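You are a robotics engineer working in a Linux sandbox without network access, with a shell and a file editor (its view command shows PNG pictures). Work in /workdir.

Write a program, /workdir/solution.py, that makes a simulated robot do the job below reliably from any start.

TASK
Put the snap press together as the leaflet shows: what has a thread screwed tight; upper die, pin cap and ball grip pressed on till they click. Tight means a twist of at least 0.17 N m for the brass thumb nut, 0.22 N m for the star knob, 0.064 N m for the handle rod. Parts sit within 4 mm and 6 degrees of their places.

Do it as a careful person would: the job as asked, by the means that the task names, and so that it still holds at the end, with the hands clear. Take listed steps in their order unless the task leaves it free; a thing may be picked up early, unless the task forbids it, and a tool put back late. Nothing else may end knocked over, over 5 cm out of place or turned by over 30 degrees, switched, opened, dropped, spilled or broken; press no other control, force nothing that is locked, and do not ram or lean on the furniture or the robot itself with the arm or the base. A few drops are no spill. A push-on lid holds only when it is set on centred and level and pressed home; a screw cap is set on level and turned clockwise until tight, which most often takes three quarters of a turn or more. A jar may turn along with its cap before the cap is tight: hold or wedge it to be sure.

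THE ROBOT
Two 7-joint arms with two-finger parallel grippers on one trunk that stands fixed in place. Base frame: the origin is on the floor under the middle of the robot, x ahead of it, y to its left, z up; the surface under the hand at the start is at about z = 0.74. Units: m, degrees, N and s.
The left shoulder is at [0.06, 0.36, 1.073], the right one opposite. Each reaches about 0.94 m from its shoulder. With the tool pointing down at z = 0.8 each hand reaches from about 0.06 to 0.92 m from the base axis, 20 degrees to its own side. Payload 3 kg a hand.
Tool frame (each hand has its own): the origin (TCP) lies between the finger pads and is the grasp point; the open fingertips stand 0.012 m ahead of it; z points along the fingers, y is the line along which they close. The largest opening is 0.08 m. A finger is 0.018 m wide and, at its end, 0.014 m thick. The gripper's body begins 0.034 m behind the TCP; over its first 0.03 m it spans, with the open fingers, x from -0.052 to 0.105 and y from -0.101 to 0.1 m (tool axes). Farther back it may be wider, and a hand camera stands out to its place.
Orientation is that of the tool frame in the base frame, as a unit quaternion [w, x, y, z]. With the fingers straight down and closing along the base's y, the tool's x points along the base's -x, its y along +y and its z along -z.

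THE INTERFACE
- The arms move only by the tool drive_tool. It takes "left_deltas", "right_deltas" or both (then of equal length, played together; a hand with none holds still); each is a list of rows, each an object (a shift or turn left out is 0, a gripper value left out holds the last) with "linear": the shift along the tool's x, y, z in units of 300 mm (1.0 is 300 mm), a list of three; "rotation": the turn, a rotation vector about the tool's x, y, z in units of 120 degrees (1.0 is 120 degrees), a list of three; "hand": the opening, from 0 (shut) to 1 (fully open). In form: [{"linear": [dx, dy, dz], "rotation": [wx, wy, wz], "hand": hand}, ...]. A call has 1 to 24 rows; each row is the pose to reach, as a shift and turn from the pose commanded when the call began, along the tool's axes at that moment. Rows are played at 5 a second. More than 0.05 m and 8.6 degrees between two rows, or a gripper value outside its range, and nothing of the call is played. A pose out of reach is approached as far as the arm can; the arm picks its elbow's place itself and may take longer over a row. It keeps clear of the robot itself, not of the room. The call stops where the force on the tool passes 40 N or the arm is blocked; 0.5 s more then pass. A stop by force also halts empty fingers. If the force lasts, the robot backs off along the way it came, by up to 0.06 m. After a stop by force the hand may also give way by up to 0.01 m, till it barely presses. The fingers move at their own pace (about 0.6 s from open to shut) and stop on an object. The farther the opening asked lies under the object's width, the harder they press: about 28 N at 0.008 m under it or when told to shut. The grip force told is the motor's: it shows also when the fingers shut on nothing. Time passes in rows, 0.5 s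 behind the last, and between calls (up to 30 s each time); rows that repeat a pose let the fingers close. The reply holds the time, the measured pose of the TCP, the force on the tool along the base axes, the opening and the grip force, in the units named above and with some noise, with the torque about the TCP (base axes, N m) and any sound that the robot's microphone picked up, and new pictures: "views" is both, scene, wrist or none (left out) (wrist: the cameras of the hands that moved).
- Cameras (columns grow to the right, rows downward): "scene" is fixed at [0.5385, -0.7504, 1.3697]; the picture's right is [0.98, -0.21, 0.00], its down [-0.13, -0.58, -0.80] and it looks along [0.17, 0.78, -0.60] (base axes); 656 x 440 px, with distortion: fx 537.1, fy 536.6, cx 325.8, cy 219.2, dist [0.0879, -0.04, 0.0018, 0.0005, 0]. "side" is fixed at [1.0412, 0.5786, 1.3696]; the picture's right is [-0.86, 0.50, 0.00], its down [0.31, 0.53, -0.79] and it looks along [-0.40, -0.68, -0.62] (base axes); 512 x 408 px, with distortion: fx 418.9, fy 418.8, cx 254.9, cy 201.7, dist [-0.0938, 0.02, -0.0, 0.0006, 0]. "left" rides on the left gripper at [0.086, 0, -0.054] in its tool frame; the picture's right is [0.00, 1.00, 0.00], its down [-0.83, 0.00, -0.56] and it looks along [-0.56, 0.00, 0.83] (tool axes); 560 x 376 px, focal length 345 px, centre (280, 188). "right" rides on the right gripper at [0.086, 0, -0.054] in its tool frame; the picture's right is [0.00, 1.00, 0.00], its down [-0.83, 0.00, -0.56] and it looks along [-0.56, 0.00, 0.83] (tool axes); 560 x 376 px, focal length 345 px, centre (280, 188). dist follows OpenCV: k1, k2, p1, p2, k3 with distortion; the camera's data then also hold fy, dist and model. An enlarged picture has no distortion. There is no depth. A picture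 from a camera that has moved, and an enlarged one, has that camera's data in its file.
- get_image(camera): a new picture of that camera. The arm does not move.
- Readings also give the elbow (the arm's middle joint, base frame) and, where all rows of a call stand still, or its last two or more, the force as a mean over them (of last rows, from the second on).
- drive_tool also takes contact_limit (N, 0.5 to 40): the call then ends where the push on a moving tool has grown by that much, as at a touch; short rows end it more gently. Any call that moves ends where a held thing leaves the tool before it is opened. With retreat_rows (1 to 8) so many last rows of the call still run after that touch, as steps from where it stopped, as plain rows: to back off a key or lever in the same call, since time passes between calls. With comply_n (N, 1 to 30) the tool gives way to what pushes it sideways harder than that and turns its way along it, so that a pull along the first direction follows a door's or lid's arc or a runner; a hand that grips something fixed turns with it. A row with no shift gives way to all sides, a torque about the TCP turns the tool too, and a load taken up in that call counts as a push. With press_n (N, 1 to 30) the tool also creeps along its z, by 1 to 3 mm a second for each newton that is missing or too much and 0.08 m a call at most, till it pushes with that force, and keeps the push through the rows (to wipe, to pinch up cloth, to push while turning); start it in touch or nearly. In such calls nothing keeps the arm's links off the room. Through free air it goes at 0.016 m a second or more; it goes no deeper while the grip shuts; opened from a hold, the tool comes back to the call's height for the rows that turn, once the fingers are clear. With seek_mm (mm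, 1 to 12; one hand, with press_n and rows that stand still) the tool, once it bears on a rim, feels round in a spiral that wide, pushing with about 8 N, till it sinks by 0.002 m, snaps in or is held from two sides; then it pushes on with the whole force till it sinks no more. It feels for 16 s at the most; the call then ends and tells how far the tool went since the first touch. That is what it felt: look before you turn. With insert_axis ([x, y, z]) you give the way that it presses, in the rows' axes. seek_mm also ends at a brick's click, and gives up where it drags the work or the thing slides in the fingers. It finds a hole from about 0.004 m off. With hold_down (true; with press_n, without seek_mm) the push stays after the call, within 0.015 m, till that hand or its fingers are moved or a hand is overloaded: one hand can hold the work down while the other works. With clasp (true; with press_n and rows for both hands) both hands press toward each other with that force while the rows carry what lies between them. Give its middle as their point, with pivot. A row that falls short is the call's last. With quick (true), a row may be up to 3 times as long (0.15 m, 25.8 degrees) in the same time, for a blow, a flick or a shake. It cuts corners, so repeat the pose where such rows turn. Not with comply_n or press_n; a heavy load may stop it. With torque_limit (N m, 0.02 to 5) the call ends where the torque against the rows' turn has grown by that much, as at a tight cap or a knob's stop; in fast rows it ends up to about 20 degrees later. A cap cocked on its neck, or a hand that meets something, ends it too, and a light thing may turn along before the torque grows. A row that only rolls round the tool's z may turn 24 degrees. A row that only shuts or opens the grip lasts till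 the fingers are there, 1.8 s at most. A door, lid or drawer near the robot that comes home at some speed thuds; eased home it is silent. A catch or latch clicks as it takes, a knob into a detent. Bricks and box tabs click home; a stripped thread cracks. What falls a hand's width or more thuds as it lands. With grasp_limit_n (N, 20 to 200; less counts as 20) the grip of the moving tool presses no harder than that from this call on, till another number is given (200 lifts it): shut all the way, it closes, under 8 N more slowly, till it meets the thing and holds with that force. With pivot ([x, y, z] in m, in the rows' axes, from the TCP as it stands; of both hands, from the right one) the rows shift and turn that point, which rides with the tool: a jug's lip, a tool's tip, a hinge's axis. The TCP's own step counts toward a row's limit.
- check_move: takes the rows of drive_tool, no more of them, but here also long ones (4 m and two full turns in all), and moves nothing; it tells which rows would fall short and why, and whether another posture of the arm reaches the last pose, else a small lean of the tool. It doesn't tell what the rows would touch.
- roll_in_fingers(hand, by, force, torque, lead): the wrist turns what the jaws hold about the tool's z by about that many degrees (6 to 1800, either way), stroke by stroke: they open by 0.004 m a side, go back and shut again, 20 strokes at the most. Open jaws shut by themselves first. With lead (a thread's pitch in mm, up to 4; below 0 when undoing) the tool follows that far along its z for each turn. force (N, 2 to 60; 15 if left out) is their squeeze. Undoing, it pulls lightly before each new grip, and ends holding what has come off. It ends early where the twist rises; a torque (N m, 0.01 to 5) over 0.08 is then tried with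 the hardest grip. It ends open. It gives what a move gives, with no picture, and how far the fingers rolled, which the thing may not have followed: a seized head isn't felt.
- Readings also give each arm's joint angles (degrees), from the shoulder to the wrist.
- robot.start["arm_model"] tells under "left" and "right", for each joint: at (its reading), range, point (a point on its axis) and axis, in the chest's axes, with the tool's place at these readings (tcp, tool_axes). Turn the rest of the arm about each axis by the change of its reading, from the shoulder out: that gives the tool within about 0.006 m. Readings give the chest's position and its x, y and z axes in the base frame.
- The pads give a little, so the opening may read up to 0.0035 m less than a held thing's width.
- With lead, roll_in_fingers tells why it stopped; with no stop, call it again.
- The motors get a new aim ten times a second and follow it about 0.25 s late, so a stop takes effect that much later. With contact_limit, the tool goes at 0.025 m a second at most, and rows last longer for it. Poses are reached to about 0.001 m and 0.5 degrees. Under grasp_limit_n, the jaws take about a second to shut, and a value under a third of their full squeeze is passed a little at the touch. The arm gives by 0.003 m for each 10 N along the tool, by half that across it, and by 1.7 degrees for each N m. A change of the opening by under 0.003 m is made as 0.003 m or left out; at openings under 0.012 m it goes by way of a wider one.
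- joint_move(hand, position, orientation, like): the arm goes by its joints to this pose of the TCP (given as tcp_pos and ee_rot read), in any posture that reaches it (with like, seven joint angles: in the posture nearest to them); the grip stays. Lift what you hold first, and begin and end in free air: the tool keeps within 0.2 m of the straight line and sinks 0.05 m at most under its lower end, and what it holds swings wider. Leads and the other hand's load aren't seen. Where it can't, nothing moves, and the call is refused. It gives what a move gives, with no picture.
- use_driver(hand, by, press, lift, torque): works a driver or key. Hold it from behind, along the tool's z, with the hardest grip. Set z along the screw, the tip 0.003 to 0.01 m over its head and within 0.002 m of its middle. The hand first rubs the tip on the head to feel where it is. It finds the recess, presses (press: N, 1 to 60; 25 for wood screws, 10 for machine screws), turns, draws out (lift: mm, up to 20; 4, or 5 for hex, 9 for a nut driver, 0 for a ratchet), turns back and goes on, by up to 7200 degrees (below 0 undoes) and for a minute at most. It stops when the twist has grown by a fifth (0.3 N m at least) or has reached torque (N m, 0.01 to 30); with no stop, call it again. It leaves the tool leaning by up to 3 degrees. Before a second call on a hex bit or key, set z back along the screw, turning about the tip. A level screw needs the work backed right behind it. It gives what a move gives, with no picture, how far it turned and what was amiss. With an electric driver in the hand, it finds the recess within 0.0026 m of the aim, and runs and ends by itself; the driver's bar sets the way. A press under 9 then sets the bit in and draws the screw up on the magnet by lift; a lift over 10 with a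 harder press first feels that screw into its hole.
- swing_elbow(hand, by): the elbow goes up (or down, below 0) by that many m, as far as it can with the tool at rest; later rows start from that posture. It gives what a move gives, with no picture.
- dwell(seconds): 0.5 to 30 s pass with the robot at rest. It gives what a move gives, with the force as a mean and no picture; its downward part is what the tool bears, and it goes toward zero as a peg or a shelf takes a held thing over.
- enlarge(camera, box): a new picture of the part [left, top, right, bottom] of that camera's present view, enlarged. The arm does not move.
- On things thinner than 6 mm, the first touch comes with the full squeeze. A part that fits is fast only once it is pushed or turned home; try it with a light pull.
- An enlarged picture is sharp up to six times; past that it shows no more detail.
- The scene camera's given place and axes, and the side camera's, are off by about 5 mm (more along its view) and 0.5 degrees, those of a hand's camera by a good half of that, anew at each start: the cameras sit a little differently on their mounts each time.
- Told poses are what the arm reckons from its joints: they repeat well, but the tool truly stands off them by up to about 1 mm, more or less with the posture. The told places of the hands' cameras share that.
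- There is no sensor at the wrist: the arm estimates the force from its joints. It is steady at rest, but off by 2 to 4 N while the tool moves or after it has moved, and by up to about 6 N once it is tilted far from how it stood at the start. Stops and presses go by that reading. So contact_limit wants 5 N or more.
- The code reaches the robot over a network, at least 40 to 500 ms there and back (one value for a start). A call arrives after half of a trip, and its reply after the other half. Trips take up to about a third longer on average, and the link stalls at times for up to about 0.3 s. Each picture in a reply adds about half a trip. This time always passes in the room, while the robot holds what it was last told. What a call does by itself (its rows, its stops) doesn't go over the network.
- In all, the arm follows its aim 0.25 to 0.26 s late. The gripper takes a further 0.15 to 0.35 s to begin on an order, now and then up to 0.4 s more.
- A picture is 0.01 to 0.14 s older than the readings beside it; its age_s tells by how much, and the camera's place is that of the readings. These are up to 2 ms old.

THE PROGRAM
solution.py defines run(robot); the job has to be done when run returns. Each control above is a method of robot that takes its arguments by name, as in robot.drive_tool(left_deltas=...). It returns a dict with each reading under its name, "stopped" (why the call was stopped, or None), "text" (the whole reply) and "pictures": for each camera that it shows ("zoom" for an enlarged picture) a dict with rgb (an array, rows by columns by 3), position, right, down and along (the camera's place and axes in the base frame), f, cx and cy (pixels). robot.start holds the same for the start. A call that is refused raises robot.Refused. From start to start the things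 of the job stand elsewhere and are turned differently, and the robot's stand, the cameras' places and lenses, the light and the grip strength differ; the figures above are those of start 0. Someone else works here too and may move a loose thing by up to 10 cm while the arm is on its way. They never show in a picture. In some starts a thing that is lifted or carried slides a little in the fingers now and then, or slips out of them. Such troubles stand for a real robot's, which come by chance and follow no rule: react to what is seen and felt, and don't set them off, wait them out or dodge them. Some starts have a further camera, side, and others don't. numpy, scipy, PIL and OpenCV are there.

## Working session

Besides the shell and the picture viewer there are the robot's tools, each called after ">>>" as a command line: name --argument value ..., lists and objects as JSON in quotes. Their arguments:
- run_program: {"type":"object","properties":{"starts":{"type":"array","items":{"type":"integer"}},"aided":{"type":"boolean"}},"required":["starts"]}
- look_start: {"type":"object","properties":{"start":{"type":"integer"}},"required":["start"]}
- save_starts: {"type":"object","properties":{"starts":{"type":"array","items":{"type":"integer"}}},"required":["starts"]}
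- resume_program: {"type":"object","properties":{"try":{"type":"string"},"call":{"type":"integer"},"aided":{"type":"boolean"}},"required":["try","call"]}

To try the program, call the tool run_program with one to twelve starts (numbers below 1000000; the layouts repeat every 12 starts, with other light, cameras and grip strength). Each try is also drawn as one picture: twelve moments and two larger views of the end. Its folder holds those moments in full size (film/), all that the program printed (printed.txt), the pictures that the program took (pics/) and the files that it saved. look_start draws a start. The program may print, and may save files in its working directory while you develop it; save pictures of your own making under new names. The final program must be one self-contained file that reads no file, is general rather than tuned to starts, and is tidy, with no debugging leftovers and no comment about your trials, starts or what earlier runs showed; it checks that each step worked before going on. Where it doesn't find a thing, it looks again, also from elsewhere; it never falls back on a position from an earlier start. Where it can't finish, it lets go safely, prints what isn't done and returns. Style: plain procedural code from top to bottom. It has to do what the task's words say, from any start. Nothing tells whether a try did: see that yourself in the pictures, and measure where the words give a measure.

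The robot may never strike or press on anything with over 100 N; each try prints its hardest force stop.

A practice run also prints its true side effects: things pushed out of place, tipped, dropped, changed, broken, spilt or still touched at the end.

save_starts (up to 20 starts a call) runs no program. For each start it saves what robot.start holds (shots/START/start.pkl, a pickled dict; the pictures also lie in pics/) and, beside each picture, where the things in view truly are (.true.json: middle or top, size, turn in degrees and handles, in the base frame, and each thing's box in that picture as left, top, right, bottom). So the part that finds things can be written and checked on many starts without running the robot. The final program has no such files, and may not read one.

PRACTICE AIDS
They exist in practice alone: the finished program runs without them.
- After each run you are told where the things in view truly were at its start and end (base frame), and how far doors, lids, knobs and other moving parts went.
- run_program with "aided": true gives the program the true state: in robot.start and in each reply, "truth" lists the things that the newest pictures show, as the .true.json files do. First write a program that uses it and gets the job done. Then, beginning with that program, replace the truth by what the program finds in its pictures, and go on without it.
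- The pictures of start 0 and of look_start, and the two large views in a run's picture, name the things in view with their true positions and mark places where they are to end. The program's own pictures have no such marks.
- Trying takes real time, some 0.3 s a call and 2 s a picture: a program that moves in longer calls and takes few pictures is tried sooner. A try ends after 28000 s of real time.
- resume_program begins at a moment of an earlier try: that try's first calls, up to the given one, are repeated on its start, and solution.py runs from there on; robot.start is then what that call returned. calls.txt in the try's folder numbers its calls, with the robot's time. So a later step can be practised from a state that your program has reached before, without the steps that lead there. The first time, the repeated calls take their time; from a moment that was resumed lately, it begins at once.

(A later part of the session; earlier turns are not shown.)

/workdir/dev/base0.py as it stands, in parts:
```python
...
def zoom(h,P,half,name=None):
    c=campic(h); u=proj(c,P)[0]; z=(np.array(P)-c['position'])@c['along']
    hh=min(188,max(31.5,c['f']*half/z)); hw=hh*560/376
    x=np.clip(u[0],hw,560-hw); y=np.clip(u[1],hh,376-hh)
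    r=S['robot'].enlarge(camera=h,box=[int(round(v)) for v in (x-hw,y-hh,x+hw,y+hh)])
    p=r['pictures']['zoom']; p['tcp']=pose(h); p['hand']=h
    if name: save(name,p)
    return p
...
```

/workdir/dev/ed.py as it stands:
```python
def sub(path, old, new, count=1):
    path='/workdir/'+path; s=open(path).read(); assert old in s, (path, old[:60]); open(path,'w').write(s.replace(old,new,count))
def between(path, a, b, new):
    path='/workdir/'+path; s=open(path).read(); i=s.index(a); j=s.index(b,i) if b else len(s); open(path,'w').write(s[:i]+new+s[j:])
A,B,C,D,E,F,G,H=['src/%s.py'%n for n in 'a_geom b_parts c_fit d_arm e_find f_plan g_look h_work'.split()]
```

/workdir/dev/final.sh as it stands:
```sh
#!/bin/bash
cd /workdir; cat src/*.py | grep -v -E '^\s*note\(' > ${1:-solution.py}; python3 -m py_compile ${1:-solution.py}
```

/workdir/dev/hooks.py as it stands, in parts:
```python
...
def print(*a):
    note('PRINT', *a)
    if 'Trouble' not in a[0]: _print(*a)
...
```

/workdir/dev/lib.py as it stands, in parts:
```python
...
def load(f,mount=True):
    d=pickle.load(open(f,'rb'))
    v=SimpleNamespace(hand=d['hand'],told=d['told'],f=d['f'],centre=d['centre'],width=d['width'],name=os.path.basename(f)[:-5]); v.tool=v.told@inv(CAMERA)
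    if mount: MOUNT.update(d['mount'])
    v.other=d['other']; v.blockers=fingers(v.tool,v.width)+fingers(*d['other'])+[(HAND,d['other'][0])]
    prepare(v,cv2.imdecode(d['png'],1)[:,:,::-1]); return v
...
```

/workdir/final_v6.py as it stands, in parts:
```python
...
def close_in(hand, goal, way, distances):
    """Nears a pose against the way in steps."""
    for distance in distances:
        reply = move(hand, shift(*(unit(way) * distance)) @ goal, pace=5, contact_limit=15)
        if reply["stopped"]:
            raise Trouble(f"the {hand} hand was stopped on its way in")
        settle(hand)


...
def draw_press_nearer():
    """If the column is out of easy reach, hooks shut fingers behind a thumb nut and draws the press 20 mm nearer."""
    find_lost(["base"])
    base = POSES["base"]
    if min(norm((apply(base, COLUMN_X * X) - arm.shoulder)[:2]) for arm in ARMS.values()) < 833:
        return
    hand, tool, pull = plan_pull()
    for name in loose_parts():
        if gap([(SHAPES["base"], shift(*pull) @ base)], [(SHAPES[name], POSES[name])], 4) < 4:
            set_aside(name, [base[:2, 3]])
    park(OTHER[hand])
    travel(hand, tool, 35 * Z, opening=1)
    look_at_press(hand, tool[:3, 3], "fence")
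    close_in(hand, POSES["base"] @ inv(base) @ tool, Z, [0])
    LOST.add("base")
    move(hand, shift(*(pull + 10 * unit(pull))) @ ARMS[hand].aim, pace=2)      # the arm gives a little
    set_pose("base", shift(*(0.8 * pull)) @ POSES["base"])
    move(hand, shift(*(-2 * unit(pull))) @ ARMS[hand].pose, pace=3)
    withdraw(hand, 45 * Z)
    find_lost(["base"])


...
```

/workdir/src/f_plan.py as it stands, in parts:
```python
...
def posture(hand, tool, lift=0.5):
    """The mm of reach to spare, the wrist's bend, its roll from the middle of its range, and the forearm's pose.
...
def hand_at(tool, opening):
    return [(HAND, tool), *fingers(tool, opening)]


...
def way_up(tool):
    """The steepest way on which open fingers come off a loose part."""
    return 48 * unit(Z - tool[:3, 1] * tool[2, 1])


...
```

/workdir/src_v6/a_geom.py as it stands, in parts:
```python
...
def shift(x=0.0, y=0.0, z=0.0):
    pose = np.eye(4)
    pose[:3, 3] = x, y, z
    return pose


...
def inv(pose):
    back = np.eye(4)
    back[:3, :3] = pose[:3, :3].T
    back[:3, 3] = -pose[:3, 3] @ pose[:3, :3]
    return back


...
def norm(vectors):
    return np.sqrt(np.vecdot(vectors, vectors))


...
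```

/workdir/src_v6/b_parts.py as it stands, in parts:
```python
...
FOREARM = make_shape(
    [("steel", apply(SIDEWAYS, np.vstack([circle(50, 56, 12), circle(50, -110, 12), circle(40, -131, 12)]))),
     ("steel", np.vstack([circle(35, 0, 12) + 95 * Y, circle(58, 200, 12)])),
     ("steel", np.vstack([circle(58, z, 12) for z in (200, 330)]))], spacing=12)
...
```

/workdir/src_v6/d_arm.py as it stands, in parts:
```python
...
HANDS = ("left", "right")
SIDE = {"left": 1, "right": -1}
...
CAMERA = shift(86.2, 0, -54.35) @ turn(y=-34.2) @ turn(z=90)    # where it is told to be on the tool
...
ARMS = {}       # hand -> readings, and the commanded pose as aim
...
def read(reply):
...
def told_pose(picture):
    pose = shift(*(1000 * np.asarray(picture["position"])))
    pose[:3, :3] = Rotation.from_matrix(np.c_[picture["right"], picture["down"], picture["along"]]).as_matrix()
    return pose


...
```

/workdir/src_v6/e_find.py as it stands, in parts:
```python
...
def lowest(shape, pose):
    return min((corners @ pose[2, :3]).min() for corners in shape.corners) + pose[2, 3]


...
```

>>> run_program --starts '[215,216,217,218]'

```text
start 215: the program ran to its end; ended at 1475 s after 804 calls; force stops 0; side effects: none; picture: runs/047_start215/film.png
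truly, at the start (base frame, m): press base middle [0.748, 0.006, 0.818], turned -74.0 degrees; die holder middle [0.74, -0.143, 0.75], turned -105.0 degrees; cupped lower die middle [0.819, -0.169, 0.767], turned -84.0 degrees; cloth fence middle [0.561, -0.184, 0.745], turned -89.0 degrees; square spacer middle [0.925, 0.145, 0.757], turned -110.0 degrees; press head middle [0.666, 0.174, 0.787], turned -91.0 degrees; clamp collar middle [0.878, 0.268, 0.744], turned -68.0 degrees; return spring middle [0.837, 0.192, 0.752], turned -89.0 degrees; press ram middle [0.695, 0.328, 0.78], turned -105.0 degrees; lever block middle [0.638, 0.27, 0.758], turned -75.0 degrees; pivot pin middle [0.828, -0.258, 0.772], turned -84.0 degrees; brass thumb nut middle [0.604, -0.054, 0.747], turned -103.0 degrees; brass thumb nut middle [0.646, -0.137, 0.747], turned -107.0 degrees; star knob middle [0.776, 0.182, 0.75], turned -98.0 degrees; brass upper die middle [0.823, -0.214, 0.769], turned -84.0 degrees; pin cap middle [0.766, -0.326, 0.747], turned -100.0 degrees
truly, at the end (base frame, m): press base middle [0.747, 0.006, 0.818], turned -75.0 degrees; die holder middle [0.704, -0.006, 0.771], turned -94.0 degrees; cupped lower die middle [0.705, -0.006, 0.783], turned -65.0 degrees; cloth fence middle [0.735, 0.002, 0.765], turned -74.0 degrees; square spacer middle [0.796, 0.019, 0.822], turned 15.0 degrees; press head middle [0.75, 0.006, 0.887], turned -74.0 degrees; clamp collar middle [0.796, 0.019, 0.879], turned -37.0 degrees; return spring middle [0.705, -0.007, 0.887], turned -29.0 degrees; press ram middle [0.704, -0.007, 0.869], turned 84.0 degrees; lever block middle [0.721, -0.001, 0.928], turned -74.0 degrees; pivot pin middle [0.742, 0.005, 0.921], turned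 16.0 degrees; brass thumb nut middle [0.749, -0.048, 0.777], turned -93.0 degrees; brass thumb nut middle [0.721, 0.052, 0.777], turned -20.0 degrees; star knob middle [0.795, 0.019, 0.893], turned 51.0 degrees; brass upper die middle [0.705, -0.007, 0.826], turned -51.0 degrees; pin cap middle [0.749, -0.02, 0.921], turned -164.0 degrees
Trouble: the collar does not show in its place.
The snap press is put together.

start 216: the program ran to its end; ended at 1781 s after 927 calls; force stops 0; side effects: none; picture: runs/047_start216/film.png
truly, at the start (base frame, m): press base middle [0.747, -0.028, 0.818], turned -84.0 degrees; die holder middle [0.715, -0.159, 0.75], turned -109.0 degrees; cupped lower die middle [0.831, -0.232, 0.767], turned -100.0 degrees; cloth fence middle [0.576, -0.148, 0.745], turned -93.0 degrees; square spacer middle [0.904, 0.124, 0.757], turned -77.0 degrees; press head middle [0.612, 0.147, 0.787], turned -77.0 degrees; clamp collar middle [0.887, 0.184, 0.744], turned -87.0 degrees; return spring middle [0.801, 0.182, 0.752], turned -82.0 degrees; press ram middle [0.69, 0.293, 0.78], turned -87.0 degrees; lever block middle [0.6, 0.264, 0.758], turned -86.0 degrees; pivot pin middle [0.815, -0.321, 0.772], turned -100.0 degrees; brass thumb nut middle [0.591, -0.042, 0.747], turned -92.0 degrees; brass thumb nut middle [0.63, -0.157, 0.747], turned -89.0 degrees; star knob middle [0.706, 0.237, 0.75], turned -72.0 degrees; brass upper die middle [0.823, -0.276, 0.769], turned -100.0 degrees; pin cap middle [0.708, -0.291, 0.747], turned -110.0 degrees
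truly, at the end (base frame, m): press base middle [0.746, -0.027, 0.818], turned -85.0 degrees; die holder middle [0.701, -0.032, 0.771], turned -108.0 degrees; cupped lower die middle [0.701, -0.031, 0.783], turned -90.0 degrees; cloth fence middle [0.733, -0.029, 0.765], turned -85.0 degrees; square spacer middle [0.796, -0.023, 0.822], turned -175.0 degrees; press head middle [0.749, -0.027, 0.887], turned -85.0 degrees; clamp collar middle [0.796, -0.023, 0.879], turned -77.0 degrees; return spring middle [0.702, -0.03, 0.887], turned -33.0 degrees; press ram middle [0.702, -0.031, 0.869], turned 56.0 degrees; lever block middle [0.719, -0.029, 0.927], turned -86.0 degrees; pivot pin middle [0.74, -0.027, 0.921], turned 5.0 degrees; brass thumb nut middle [0.738, -0.08, 0.777], turned -90.0 degrees; brass thumb nut middle [0.728, 0.023, 0.777], turned -2.0 degrees; star knob middle [0.796, -0.023, 0.893], turned 84.0 degrees; brass upper die middle [0.702, -0.031, 0.826], turned -42.0 degrees; pin cap middle [0.742, -0.053, 0.921], turned -175.0 degrees
Trouble: the holder is not where it was.
Trouble: the grip on the spacer failed.
Trouble: the collar does not show in its place.
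The snap press is put together.

start 217: the program ran to its end; ended at 1835 s after 862 calls; force stops 1, the hardest at 40 N; side effects: none; picture: runs/047_start217/film.png
truly, at the start (base frame, m): press base middle [0.726, -0.009, 0.818], turned -75.0 degrees; die holder middle [0.74, -0.143, 0.75], turned -101.0 degrees; cupped lower die middle [0.844, -0.205, 0.767], turned -91.0 degrees; cloth fence middle [0.598, -0.25, 0.745], turned -102.0 degrees; square spacer middle [0.858, 0.087, 0.757], turned -91.0 degrees; press head middle [0.64, 0.134, 0.787], turned -88.0 degrees; clamp collar middle [0.915, 0.252, 0.744], turned -119.0 degrees; return spring middle [0.793, 0.192, 0.752], turned -62.0 degrees; press ram middle [0.743, 0.285, 0.78], turned -94.0 degrees; lever block middle [0.628, 0.216, 0.758], turned -66.0 degrees; pivot pin middle [0.843, -0.295, 0.772], turned -91.0 degrees; brass thumb nut middle [0.591, -0.042, 0.747], turned -54.0 degrees; brass thumb nut middle [0.582, -0.12, 0.747], turned -84.0 degrees; star knob middle [0.82, 0.3, 0.75], turned -63.0 degrees; brass upper die middle [0.844, -0.25, 0.769], turned -91.0 degrees; pin cap middle [0.68, -0.152, 0.747], turned -69.0 degrees
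truly, at the end (base frame, m): press base middle [0.726, -0.009, 0.818], turned -75.0 degrees; die holder middle [0.682, -0.021, 0.771], turned -88.0 degrees; cupped lower die middle [0.682, -0.02, 0.783], turned -51.0 degrees; cloth fence middle [0.713, -0.012, 0.765], turned -75.0 degrees; square spacer middle [0.774, 0.004, 0.822], turned -165.0 degrees; press head middle [0.728, -0.007, 0.887], turned -76.0 degrees; clamp collar middle [0.774, 0.004, 0.879], turned 131.0 degrees; return spring middle [0.683, -0.019, 0.887], turned -33.0 degrees; press ram middle [0.682, -0.019, 0.869], turned 79.0 degrees; lever block middle [0.699, -0.014, 0.928], turned -76.0 degrees; pivot pin middle [0.72, -0.009, 0.921], turned -166.0 degrees; brass thumb nut middle [0.7, 0.038, 0.777], turned -145.0 degrees; brass thumb nut middle [0.727, -0.062, 0.777], turned -77.0 degrees; star knob middle [0.774, 0.004, 0.893], turned -131.0 degrees; brass upper die middle [0.682, -0.019, 0.826], turned -51.0 degrees; pin cap middle [0.726, -0.034, 0.921], turned -165.0 degrees
Trouble: the holder is not where it was.
Trouble: the left hand was stopped on its way in.
The snap press is put together.

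start 218: the program ran to its end; ended at 1400 s after 782 calls; force stops 0; side effects: none; picture: runs/047_start218/film.png
truly, at the start (base frame, m): press base middle [0.742, 0.014, 0.818], turned -75.0 degrees; die holder middle [0.717, -0.163, 0.75], turned -62.0 degrees; cupped lower die middle [0.861, -0.202, 0.767], turned -111.0 degrees; cloth fence middle [0.568, -0.131, 0.745], turned -84.0 degrees; square spacer middle [0.805, 0.157, 0.757], turned -120.0 degrees; press head middle [0.636, 0.172, 0.787], turned -74.0 degrees; clamp collar middle [0.91, 0.154, 0.744], turned -123.0 degrees; return spring middle [0.821, 0.271, 0.752], turned -113.0 degrees; press ram middle [0.874, 0.28, 0.78], turned -57.0 degrees; lever block middle [0.6, 0.265, 0.758], turned -99.0 degrees; pivot pin middle [0.829, -0.286, 0.772], turned -111.0 degrees; brass thumb nut middle [0.635, -0.164, 0.747], turned -70.0 degrees; brass thumb nut middle [0.634, -0.215, 0.747], turned -104.0 degrees; star knob middle [0.836, 0.218, 0.75], turned -71.0 degrees; brass upper die middle [0.845, -0.244, 0.769], turned -111.0 degrees; pin cap middle [0.699, -0.337, 0.747], turned -57.0 degrees
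truly, at the end (base frame, m): press base middle [0.742, 0.013, 0.818], turned -76.0 degrees; die holder middle [0.699, 0.002, 0.771], turned -54.0 degrees; cupped lower die middle [0.699, 0.003, 0.783], turned -86.0 degrees; cloth fence middle [0.729, 0.01, 0.765], turned -76.0 degrees; square spacer middle [0.79, 0.025, 0.822], turned -166.0 degrees; press head middle [0.744, 0.014, 0.887], turned -76.0 degrees; clamp collar middle [0.791, 0.025, 0.879], turned 146.0 degrees; return spring middle [0.699, 0.003, 0.887], turned -160.0 degrees; press ram middle [0.698, 0.003, 0.869], turned 53.0 degrees; lever block middle [0.714, 0.007, 0.927], turned -76.0 degrees; pivot pin middle [0.735, 0.013, 0.921], turned 14.0 degrees; brass thumb nut middle [0.742, -0.04, 0.777], turned -51.0 degrees; brass thumb nut middle [0.716, 0.06, 0.777], turned -174.0 degrees; star knob middle [0.79, 0.026, 0.893], turned -171.0 degrees; brass upper die middle [0.699, 0.003, 0.826], turned -38.0 degrees; pin cap middle [0.741, -0.012, 0.921], turned -166.0 degrees
The snap press is put together.
```

```bash
cd /workdir; cat runs/047_start217/printed.txt; awk 'NF>4' runs/047_start217/calls.txt | head -30; ls runs/047_start217 runs/047_start217/film; grep -n -B12 -A6 "40 N\|force" runs/038_start146/log.txt | sed 's/  */ /g' | cut -c1-220 | head -40
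```

```text
Trouble: the holder is not where it was.
Trouble: the left hand was stopped on its way in.
The snap press is put together.
runs/047_start217:
calls.txt
film
film.png
pics
printed.txt
solution.py

runs/047_start217/film:
00_0s.png
01_73s.png
02_114s.png
03_188s.png
04_295s.png
05_462s.png
06_636s.png
07_881s.png
08_1090s.png
09_1342s.png
10_1568s.png
11_1835s.png
119-17|48 check every row is in reach
120-18|53 elbow right [ 26. 52. 4. 79. -5. 49. -38.] [ 30. 52. 0. 78. -0. 49. -40.] 
121-19|53 pic p008 right
122-20|53 pic p009 right
123-20|53 press base 0.77 [ 1.35 0.65 -0.61] [-0.22 0.03 -0.09]
124-20|53 grip 0.67 [-0.47 0.6 -0.31 -0.01 1.32 0.01]
125-20|53 grip slid 0.72 [-0.88 0.59 0.04 0.01 1.13 0.01]
126-20|53 grip slid 0.72 [-0.87 0.59 0.04 0.01 1.14 0.01]
127-21|55 close_in 17.30 [-0.21 0.2 0.77] [-0.08 0.02 0. ] [ 0.6 -0.4 0.6]
128-22|56 close_in 12.30 [-0.31 0.2 0.27] [-0.08 0.02 0. ] [-0.1 -0.2 1.7]
129-23|57 slide [-0.51 -0.2 7.57] [ 0.5 -0.3 1.9]
130-24|58 slide [-0.31 0. 2.77] [-0.2 -0.3 1.4]
131:25|60 > drive_tool {'contact_limit': 7} stopped in row 6 (right hand): the force on the tool changed by as much as was asked; the commanded pose now lies on the row's line, as far along as the tool got
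132-25|60 slide [0.19 0. 0.97] [ 0.1 -0.1 2.4]
133-28|63 pic p010 right
134-29|63 pic p011 right
135-29|63 press base 0.70 [ 0.1 0.12 -0.17] [-0.12 0.03 -0. ]
136-29|63 SEATED holder (0.72 0.69 0.67 0.28) [ 0.42 -0.18 0.24 -0.11 0.93 0. ]
137-29|63 STATE holder
--
150-39|81 elbow right [ 20. 48. 10. 91. 2. 31. -41.] [ 29. 47. 0. 90. 15. 32. -48.] [ 29. 47. 0. 90. 15. 32. -48.]
151-40|81 pic p013 right
152-41|81 pic p014 right
153-41|81 press base 0.58 [ 0.06 -0.01 0.45] [-0.34 0.14 0.03]
154-41|81 press holder 0.58 [ 0.5 1.04 -0.27] [-0. 0. 0.]
155-41|81 grip 0.45 [ 0.17 0.58 0.2 0.06 -1.36 -0.01]
156-41|81 grip slid 0.62 [-1.96 0.49 2.05 0.08 0.69 -0.02]
157-41|81 grip slid 0.62 [-1.96 0.49 2.04 0.08 0.69 -0.02]
158-42|83 close_in 16.00 [ 0.26 0.02 -0.49] [-0. -0.19 -0.11] [ 1.2 0. -1.2]
159-43|84 close_in 11 [0.26 0.02 0.81] [-0. -0.19 -0.11] [1.3 0.3 0. ]
160-44|85 slide [-0.34 -0.48 6.81] [ 0.1 -0.7 1.9]
161-45|86 slide [-0.04 -0.78 2.41] [-1.2 -1.1 0.6]
162:46|88 > drive_tool {'contact_limit': 7} stopped in row 6 (right hand): the force on the tool changed by as much as was asked; the commanded pose now lies on the row's line, as far along as the tool got
163-46|88 slide [-0.34 -0.18 -0.29] [ 0.6 -0.1 0.8]
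164-49|91 pic p015 right
165-50|91 pic p016 right
166-50|91 press base 0.66 [ 0.26 -0.22 -0.13] [-0.27 0.16 0.03]
167-50|91 press holder 0.54 [-0.09 -0.52 -0.01] [0. 0. 0.02]
168-50|91 SEATED lower die (0.67 0.67 0.66 0.25) [-0.15 0.27 0.04 0.33 0.82 -0. ]
--
```

```bash
cd /workdir && grep -B9 -A1 "TROUBLE the left hand was stopped\|TROUBLE the right hand was stopped" runs/038_start146/log.txt | sed 's/  */ /g' | cut -c1-260; python3 - <<'EOF'
exec(open('/workdir/dev/lib.py').read())
f=sorted(glob.glob('/workdir/runs/047_start217/pics/*.json'),key=lambda p:int(p.split('/')[-1].split('_')[0]))
print(json.load(open(f[10])))
last=None
for x in f:
    d=json.load(open(x))
    if 'position' not in d: continue
    T=told_pose(d)@inv(CAMERA)
    if last is None or norm(T[:3,3]-last)>3: print(x.split('/')[-1][:-5],T[:3,3].round().astype(int),T[:3,2].round(1),end=' | ')
    last=T[:3,3]
EOF
```

```text
322|628 ~~route 182 398 ((0 0 0 35) (1 -3 0 35) (2 -6 0 35) (3 -9 0 35) (4 -12 0 35) (5 -13 0 35) (6 -13 0 35) (7 -12 0 35) (8 -11 0 35) (9 -10 0 30) (10 -9 0 31) (11 -10 0 35) (11 -11 0 32) (12 -14 0 17))
323|628 check every row is in reach
324|633 elbow left [18. 74. -7. 49. -4. 28. 21.] [ 14. 74. 0. 49. -15. 29. 25.] 
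325|633 pic p047 left
325|633 take collar 0.78 [909.96 155.14 739.89 0. 0. 0. ] [ 3.19 2.14 -0.11 0. 0. 0. ]
326|635 close_in 30 [ 0.04 -0.62 0.57] [0.11 0.2 0.03] [0.9 0.3 3.4]
327|637 > drive_tool {'contact_limit': 15} stops so far: 1, the hardest at 40 N | stopped in row 7 (left hand): the force on the tool passed its limit at 40 N (the readings are from after the stop); the commanded pose is now the measured one
327|637 close_in 0 [0. 0. 0.] [-0.03 -0.13 0.11] [-0.4 1.1 3.8]
327|637 PRINT Trouble: the left hand was stopped on its way in.
327|637 TROUBLE the left hand was stopped on its way in
328|638 > drive_tool {} stops so far: 1, the hardest at 40 N
{'position': [0.5117, -0.012, 0.9688], 'right': [0.4999, 0.866, -0.0012], 'down': [0.5655, -0.3254, 0.7579], 'along': [0.6559, -0.3796, -0.6525], 'f': 345.2, 'cx': 280.0, 'cy': 188.0, 'age_s': 0.118}
000_left [ 591  286 1051] [-0. -0. -1.] | 000_scene [ 544 -793 1297] [0.2 1.  0. ] | 000_side [  -66 -1226  1709] [0.6 0.8 0. ] | 000_right [ 516 -196 1087] [-0. -0. -1.] | 002_left [ 690  320 1070] [-0.3 -0.  -1. ] | 003_right [ 639  -20 1070] [-0.2 -0.  -1. ] | 006_left [ 640  110 1070] [-0.2  0.  -1. ] | 007_right [ 680 -230 1070] [-0.3 -0.  -1. ] | 015_zoom [ 741 -144  814] [-0.  0. -1.] | 023_right [ 696 -222  984] [-0.  -0.1 -1. ] | 029_right [596 -61 939] [ 0.2 -0.1 -1. ] | 033_zoom [ 673 -175  865] [-0.  -0.4 -0.9] | 037_zoom [ 627 -225  854] [ 0.2  0.1 -1. ] | 044_zoom [ 673 -198  814] [-0. -0. -1.] | 054_right [681 -23 805] [ 0.  0. -1.] | 067_right [683 -21 821] [ 0.  0. -1.] | 072_zoom [ 844 -207  829] [ 0.1  0.1 -1. ] | 082_right [683 -21 812] [ 0.   0.1 -1. ] | 092_right [683 -22 830] [ 0.   0.1 -1. ] | 097_zoom [ 607 -217  803] [-0.  -0.2 -1. ] | 108_right [705  22 803] [ 0.1 -0.2 -1. ] | 118_right [706  21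 808] [ 0.1 -0.2 -1. ] | 123_zoom [593 -42 804] [ 0. -0. -1.] | 132_right [700  39 803] [ 0. -0. -1.] | 215_right [701  39 833] [-0. -0. -1.] | 219_zoom [ 583 -120  805] [ 0.1  0.1 -1. ] | 230_right [728 -62 804] [-0.1  0.1 -1. ] | 270_right [727 -63 833] [-0.   0.1 -1. ] | 280_zoom [856  84 828] [ 0.4  0.  -0.9] | 292_left [774   6 942] [ 0.1 -0.3 -0.9] | 304_left [772   5 938] [ 0.1 -0.3 -0.9] | 314_zoom [632 132 872] [-0.  0. -1.] | 323_right [722 -11 987] [ 0. -0. -1.] | 336_right [722 -10 983] [ 0.  0. -1.] | 347_zoom [913 249 803] [ 0.5  0.1 -0.9] | 357_left [770 334 939] [ 0.2 -0.1 -1. ] | 362_left [770 167 938] [ 0.2  0.1 -1. ] | 368_zoom [870 276 852] [ 0.2 -0.1 -1. ] | 371_zoom [894 239 862] [ 0.4  0.2 -0.9] | 377_zoom [913 250 803] [ 0.5  0.  -0.9] | 391_left [776   6 916] [-0.1 -0.5 -0.9] | 400_left [773   4 925] [-0.1 -0.5 -0.9] | 406_zoom [819 299 813] [ 0.1 -0.1 -1. ] | 418_left [773   2 928] [ 0.1  0.1 -1. ] | 475_left [772   2 954] [ 0.1  0.1 -1. ] | 479_zoom [792 190 812] [ 0.1 -0.1 -1. ] | 489_left [680 -21 910] [ 0.1 -0.  -1. ] | 497_left [681 -21 932] [ 0.1 -0.  -1. ] | 501_zoom [744 283 847] [ 0. -0. -1.] | 527_zoom [600   0 860] [ 0. -1.  0.] | 528_zoom [ 600 -107  861] [ 0.  1. -0.] | 552_right [682 -21 988] [ 0.  0. -1.] | 561_right [684 -20 981] [-0. -0. -1.] | 565_zoom [ 844 -252  829] [ 0.1  0.1 -1. ] | 591_zoom [640 200 860] [ 0.2  0.9 -0.2] | 592_zoom [634 272 867] [ 0.2 -0.9 -0.2] | 620_zoom [ 641 -199  860] [ 0.1 -0.8 -0.6] | 621_zoom [ 639 -254  867] [ 0.1  0.8 -0.6] | 656_left [684 -20 945] [-0. -0. -1.] | 662_right [647 -17 806] [ 1.  -0.1 -0.2] | 691_right [632 -15 819] [ 1.  -0.1 -0.2] | 701_zoom [619 212 806] [-0.  0. -1.] | 710_left [692 -17 961] [ 0. -0. -1.] | 729_zoom [ 843 -297  853] [ 0.3  0.4 -0.9] | 748_right [696  71 922] [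 0.6 -0.7 -0.3] | 758_right [699  70 922] [ 0.6 -0.8 -0.3] | 765_zoom [ 681 -152  805] [-0.  0. -1.] | 789_left [705  54 921] [ 0.3 -1.  -0. ] | 795_right [735 -60 921] [-0.3  1.  -0. ] | 822_right [738 -79 919] [-0.2  1.   0. ] | 833_zoom [ 843 -346  851] [-0. -0. -1.] | 844_right [ 690  -17 1011] [-0. -0. -1.] | 875_right [ 690  -18 1040] [ 0.  0. -1.] | 882_zoom [ 757 -256  805] [-0. -0. -1.] | 892_right [ 689  -17 1035] [-0.  0. -1.] | 914_right [ 690  -18 1051] [-0. -0. -1.] | 918_right [ 650 -141 1055] [ 0.1  0.2 -1. ] | 
```

```bash
cd /workdir && sed -n '/^32[0-9] /p;/^33[0-9] /p' runs/047_start217/calls.txt | tr '\n' ';'; echo; python3 - <<'EOF'
exec(open('/workdir/dev/lib.py').read())
ARMS.update({h:SimpleNamespace(holds=None,shoulder=np.array([60,360*SIDE[h],1073.])) for h in HANDS})
for run in sorted(glob.glob('/workdir/runs/04[567]_*')):
  for x in sorted(glob.glob(run+'/pics/*zoom.json'),key=lambda p:int(p.split('/')[-1].split('_')[0])):
    d=json.load(open(x)); T=told_pose(d)@inv(CAMERA)
    if T[0,3]>830 and T[1,3]>60 and T[2,3]<807:
        G=shift(*-way_up(T))@T
        print(run[-3:],x.split('/')[-1][:-10],G[:3,3].round(1),G[:3,2].round(2),'yz %.2f'%G[2,1],'spare %.0f bend %.0f roll %.0f'%posture('left',G)[:3],'low',[round(lowest(*b)-740,1) for b in hand_at(G,42)],'forearm %.0f'%(lowest(FOREARM,posture('left',G,0.6)[3])-740))
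EOF
sed -n 75,85p src/f_plan.py; grep -B3 -A4 "take collar" runs/038_start146/log.txt | grep "take\|close_in\|elbow\|gripped" | sed 's/  */ /g' | cut -c1-150
```

```text
320 712.6 s joint_move;321 713.9 s joint_move;322 714.3 s enlarge;323 715.0 s check_move;324 719.8 s drive_tool;325 720.1 s enlarge;326 725.5 s check_move;327 731.2 s drive_tool;328 734.2 s drive_tool;329 735.6 s joint_move;330 737.2 s joint_move;331 737.6 s enlarge;332 739.6 s drive_tool;333 741.8 s drive_tool;334 743.0 s drive_tool;335 744.6 s drive_tool;336 746.2 s drive_tool;337 748.4 s check_move;338 752.7 s drive_tool;339 754.2 s joint_move;
156 397 [887.1 184.  755.2] [ 0.5  -0.01 -0.87] yz 0.01 spare 26 bend 33 roll -115 low [np.float64(25.4), np.float64(2.1), np.float64(1.8)] forearm 85
157 341 [915.3 251.6 755. ] [ 0.49  0.12 -0.87] yz 0.01 spare 7 bend 39 roll -100 low [np.float64(25.1), np.float64(1.8), np.float64(1.6)] forearm 78
163 340 [843.5 214.  755.1] [ 0.17 -0.17 -0.97] yz -0.00 spare 35 bend 53 roll 4 low [np.float64(35.7), np.float64(2.2), np.float64(2.2)] forearm 141
167 360 [878.6 267.8 754.2] [ 0.23 -0.06 -0.97] yz -0.00 spare 15 bend 53 roll 35 low [np.float64(35.2), np.float64(1.3), np.float64(1.4)] forearm 142
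200 397 [907.4 244.8 754.7] [ 0.48 -0.13 -0.87] yz 0.00 spare 18 bend 33 roll 32 low [np.float64(5.0), np.float64(1.5), np.float64(1.4)] forearm 95
201 336 [914.9 278.6 743.4] [ 0.57  0.1  -0.82] yz 0.00 spare 15 bend 29 roll -105 low [np.float64(7.9), np.float64(-9.8), np.float64(-9.8)] forearm 49
201 371 [887.1 286.3 743.4] [ 0.47  0.17 -0.87] yz 0.00 spare 32 bend 36 roll 87 low [np.float64(-6.0), np.float64(-9.7), np.float64(-10.0)] forearm 66
201 400 [866.3 244.7 754.7] [ 0.17 -0.47 -0.87] yz 0.00 spare 16 bend 58 roll -37 low [np.float64(5.3), np.float64(1.5), np.float64(1.5)] forearm 118
202 322 [839.2 107.1 755.1] [ 0.18 -0.31 -0.93] yz 0.00 spare 22 bend 52 roll -9 low [np.float64(22.4), np.float64(2.0), np.float64(2.0)] forearm 125
203 325 [877.8 269.5 754.8] [ 0.23 -0.06 -0.97] yz 0.00 spare 16 bend 53 roll 35 low [np.float64(35.9), np.float64(1.9), np.float64(1.8)] forearm 143
215 309 [876.6 268.8 755.2] [ 0.23 -0.06 -0.97] yz 0.00 spare 17 bend 53 roll 35 low [np.float64(36.7), np.float64(2.4), np.float64(2.2)] forearm 144
216 375 [886.2 184.3 754.9] [ 0.48  0.13 -0.87] yz -0.00 spare 20 bend 39 roll -92 low [np.float64(25.4), np.float64(1.6), np.float64(1.7)] forearm 78
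217 347 [913.  248.7 755.3] [ 0.48  0.13 -0.87] yz 0.00 spare 9 bend 39 roll -100 low [np.float64(25.5), np.float64(2.1), np.float64(2.0)] forearm 79
217 377 [913.  250.4 755.1] [ 0.5   0.04 -0.87] yz -0.00 spare 12 bend 36 roll 65 low [np.float64(6.0), np.float64(1.8), np.float64(1.8)] forearm 85
218 293 [905.8 152.2 753.8] [ 0.48 -0.13 -0.87] yz 0.00 spare 3 bend 37 roll 43 low [np.float64(4.5), np.float64(0.6), np.float64(0.6)] forearm 99
    """The cost of what is near the arm at that pose and on its straight way out; infinite if they touch."""
    least = 9.0
    for distance in dict.fromkeys([0, *np.linspace(min(8, norm(way)), norm(way), 2 + int(norm(way) / 15))]):
        mine = hand_at(shift(*(unit(way) * distance)) @ tool, opening)
        nearest = min(room(mine[:1], things, least + 2) - 2, room(mine[1:], things, least))
        if nearest < (1.5 if distance else 0.6):
            return np.inf
        least = min(least, nearest if distance else least)
    forearm = elbow_room(hand, tool, things)
    return 25 * ramp(least, 6, 1.5) + 5 * ramp(least, 9, 6) + (60 * ramp(forearm, 35, 10) if forearm > 12 else np.inf)

324|633 elbow left [18. 74. -7. 49. -4. 28. 21.] [ 14. 74. 0. 49. -15. 29. 25.] 
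325|633 take collar 0.78 [909.96 155.14 739.89 0. 0. 0. ] [ 3.19 2.14 -0.11 0. 0. 0. ]
326|635 close_in 30 [ 0.04 -0.62 0.57] [0.11 0.2 0.03] [0.9 0.3 3.4]
327|637 close_in 0 [0. 0. 0.] [-0.03 -0.13 0.11] [-0.4 1.1 3.8]
392|771 elbow left [ 15. 68. -3. 59. -41. 34. -104.] [ 14. 68. 0. 59. -45. 34. -103.] 
393|771 take collar 0.56 [911.45 154.77 737.76 -0. 0. 2.58] [-1.46 -0.72 0.91 -0. 0. 0. ]
394|773 close_in 4 [0.42 0.48 0.68] [-0.17 0.11 0.11] [0.7 2.5 3.3]
419|814 elbow left [ 13. 74. 0. 47. 26. 35. -50.] [ 13. 73. 0. 47. 26. 36. -50.] 
420|814 take collar 0.72 [ 894.85 146.15 740.14 -0. -0. -179.03] [-2.98 0.03 0.14 -0. -0. -0. ]
421|815 close_in 30 [ 0.19 0.21 -0.48] [ 0.09 -0.06 0.02] [0. 0.1 2.8]
422|817 close_in 0 [-0.41 0.11 0.12] [ 0.02 -0.03 -0.11] [-1.7 1.4 4. ]
```

```bash
cd /workdir && sed -n '/^29[6-9] /p;/^30[0-9] /p;/^31[0-1] /p' runs/047_start217/calls.txt | tr '\n' ';'; echo; grep -h -A5 "take collar" runs/045_start157/log.txt runs/042_start158/log.txt | sed 's/  */ /g' | cut -c1-150
```

```text
296 668.9 s drive_tool;297 669.4 s check_move;298 675.2 s drive_tool;299 676.4 s drive_tool;300 677.7 s joint_move;301 679.1 s joint_move;302 679.4 s enlarge;303 681.4 s drive_tool;304 683.4 s drive_tool;305 684.9 s drive_tool;306 686.4 s drive_tool;307 689.3 s drive_tool;308 690.8 s drive_tool;309 692.1 s drive_tool;310 692.6 s check_move;311 697.3 s drive_tool;
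298|579 take collar 0.69 [917.37 251.35 740.46 0. 0. 0. ] [ 0.16 -1.3 0.46 0. 0. 0. ]
299|581 close_in 30 [-0.41 -0.03 0.28] [-0.05 -0.04 -0.15] [-0.5 1.1 -1.5]
300|583 close_in 4 [-0.01 -0.03 -0.42] [-0.05 -0.04 -0.15] [ 0.8 0.9 -1.4]
301|584 close_in 0 [ 0.39 -0.23 0.38] [-0.05 -0.04 -0.15] [ 1. -0.6 -0.5]
302|585 gripped 31.40 33 [ 0.6 -0.8 0.1]
303|587 seating collar [-0.14 -0.48 -0.87] [-0.23 -0.83 0.5 ]
--
249|489 take collar 0.76 [909.08 155.36 740.47 0. 0. 0. ] [-2.14 0.94 0.47 0. 0. 0. ]
250|490 close_in 30 [-0.02 -0.39 0.4 ] [ 0.02 -0.07 -0.23] [0.9 0.4 0.4]
251|492 close_in 4 [-0.52 -0.39 -0. ] [ 0.02 -0.07 -0.23] [ 1.5 -0.4 1. ]
252|493 close_in 0 [-0.82 0.21 -0.2 ] [ 0.02 -0.07 -0.23] [ 0.2 2.1 -0.8]
253|495 gripped 31.00 33 [-0.8 2.4 1. ]
254|496 seating collar [-0.09 -0.49 -0.87] [ 0.16 0.85 -0.5 ]
```

```bash
cd /workdir && cat > solution.py <<'EOF'
import numpy as np
from scipy.spatial.transform import Rotation
def run(robot):
    R=Rotation.from_quat(np.roll(robot.start['left_ee_rot'],-1)).as_matrix()
    def go(steps,**k):
        r=robot.drive_tool(left_deltas=[{'linear':(R.T@[0,0,s]/300).tolist()} for s in steps],**k)
        print(steps[-1],len(steps),round(r['left_tcp_pos'][2]*1000,1),r['left_force'],r['stopped'] and [l[:75] for l in r['text'].split('\n') if 'stop' in l])
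        return r
    print(robot.start['left_tcp_pos'],robot.start['left_force'],robot.start['left_joint angles'])
    for k in range(8): go([-0.7]*3)
    go([2,4,5.6,5.6])
    z0=robot.start['left_tcp_pos'][2]
    for steps in [-4],[-1.5,-3,-4],[-2,-4],[-1.5,-3,-4.5,-5.5],[-5.0]:
        r=go(steps,contact_limit=15); d=(z0-r['left_tcp_pos'][2])*1000; go([round(d,1)]*2)
EOF
```

```text
(no output)
```

>>> resume_program --try "047_start217" --call 304

```text
start 217: the program ran to its end; ended at 711 s after 19 calls; force stops 0; side effects: none; picture: runs/048_start217/film.png
truly, at the start (base frame, m): press base middle [0.726, -0.009, 0.818], turned -75.0 degrees; die holder middle [0.74, -0.143, 0.75], turned -101.0 degrees; cupped lower die middle [0.844, -0.205, 0.767], turned -91.0 degrees; cloth fence middle [0.598, -0.25, 0.745], turned -102.0 degrees; square spacer middle [0.858, 0.087, 0.757], turned -91.0 degrees; press head middle [0.64, 0.134, 0.787], turned -88.0 degrees; clamp collar middle [0.915, 0.252, 0.744], turned -119.0 degrees; return spring middle [0.793, 0.192, 0.752], turned -62.0 degrees; press ram middle [0.743, 0.285, 0.78], turned -94.0 degrees; lever block middle [0.628, 0.216, 0.758], turned -66.0 degrees; pivot pin middle [0.843, -0.295, 0.772], turned -91.0 degrees; brass thumb nut middle [0.591, -0.042, 0.747], turned -54.0 degrees; brass thumb nut middle [0.582, -0.12, 0.747], turned -84.0 degrees; star knob middle [0.82, 0.3, 0.75], turned -63.0 degrees; brass upper die middle [0.844, -0.25, 0.769], turned -91.0 degrees; pin cap middle [0.68, -0.152, 0.747], turned -69.0 degrees
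truly, at the end (base frame, m): press base middle [0.726, -0.009, 0.818], turned -75.0 degrees; die holder middle [0.682, -0.021, 0.771], turned -88.0 degrees; cupped lower die middle [0.682, -0.021, 0.783], turned -51.0 degrees; cloth fence middle [0.713, -0.013, 0.765], turned -75.0 degrees; square spacer middle [0.774, 0.004, 0.822], turned -165.0 degrees; press head middle [0.727, -0.008, 0.887], turned -75.0 degrees; clamp collar middle [0.915, 0.252, 0.744], turned -119.0 degrees; return spring middle [0.793, 0.192, 0.752], turned -62.0 degrees; press ram middle [0.743, 0.285, 0.78], turned -94.0 degrees; lever block middle [0.628, 0.216, 0.758], turned -66.0 degrees; pivot pin middle [0.843, -0.295, 0.772], turned -91.0 degrees; brass thumb nut middle [0.7, 0.038, 0.777], turned -146.0 degrees; brass thumb nut middle [0.726, -0.063, 0.777], turned -77.0 degrees; star knob middle [0.82, 0.3, 0.75], turned -63.0 degrees; brass upper die middle [0.844, -0.25, 0.769], turned -91.0 degrees; pin cap middle [0.68, -0.152, 0.747], turned -69.0 degrees
[0.9138, 0.252, 0.7584] [2.6, 0.1, -0.1] [7.1, 78.9, 1.5, 45.6, -25.1, 29.5, -138.9]
-0.7 3 757.4 [2.6, -1.6, -0.1] None
-0.7 3 757.5 [2.6, -1.5, -0.2] None
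-0.7 3 756.4 [2.6, -1.6, -1.2] None
-0.7 3 755.4 [1.4, -0.5, 0.6] None
-0.7 3 755.5 [1.3, -0.5, 0.4] None
-0.7 3 755.0 [1.7, 0.1, 1.8] None
-0.7 3 755.0 [1.7, 0.3, 3.6] None
-0.7 3 755.0 [0.4, 0.2, 5.1] None
5.6 4 758.7 [2.8, -1.0, -1.9] None
-4 1 754.8 [2.1, 0.5, 1.9] None
3.6 2 757.8 [3.4, 0.2, -2.1] None
-4 3 754.7 [4.1, 0.7, 3.0] None
3.7 2 757.7 [3.6, 0.7, -1.2] None
-4 2 755.0 [2.3, 1.0, 3.1] None
3.4 2 756.8 [0.9, 1.3, -0.9] None
-5.5 4 754.8 [-0.7, 0.8, 5.7] None
3.6 2 754.8 [0.5, 0.0, 1.7] None
-5.0 1 754.8 [-4.5, 1.2, 8.0] None
3.6 2 754.8 [1.3, 0.2, 2.0] None
```

```bash
cd /workdir && cat > /tmp/e5.py <<'EOF'
exec(open('dev/ed.py').read())
sub(H,'''    """Nears a pose against the way in steps."""''','''    """Nears a pose against the way in steps; the step onto it is slow, as the fingertips may meet the table."""''')
sub(H,'@ goal, pace=5, contact_limit=15)','@ goal, pace=5 if distance else 1.1, contact_limit=15)')
sub(H,'@ tool, Z, [0])','@ tool, Z, (4, 0))')
EOF
python3 /tmp/e5.py; dev/final.sh && cp solution.py final_v7.py && rm -rf src_v7 && cp -r src src_v7 && diff final_v6.py final_v7.py; grep -n "close_in(" solution.py; awk 'length>120' solution.py
```

```text
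1667c1667
<     """Nears a pose against the way in steps."""
---
>     """Nears a pose against the way in steps; the step onto it is slow, as the fingertips may meet the table."""
1669c1669
<         reply = move(hand, shift(*(unit(way) * distance)) @ goal, pace=5, contact_limit=15)
---
>         reply = move(hand, shift(*(unit(way) * distance)) @ goal, pace=5 if distance else 1.1, contact_limit=15)
1856c1856
<     close_in(hand, POSES["base"] @ inv(base) @ tool, Z, [0])
---
>     close_in(hand, POSES["base"] @ inv(base) @ tool, Z, (4, 0))
1666:def close_in(hand, goal, way, distances):
1693:    close_in(hand, tool, way, (30, 4, 0))
1796:    close_in(hand, look_closely(hand, name) @ tool, Z, [4])
1856:    close_in(hand, POSES["base"] @ inv(base) @ tool, Z, (4, 0))
1919:        close_in(hand, shift(*way) @ home, aside, [30])
1920:    close_in(hand, home, way, (norm(way), depth + 2))
```

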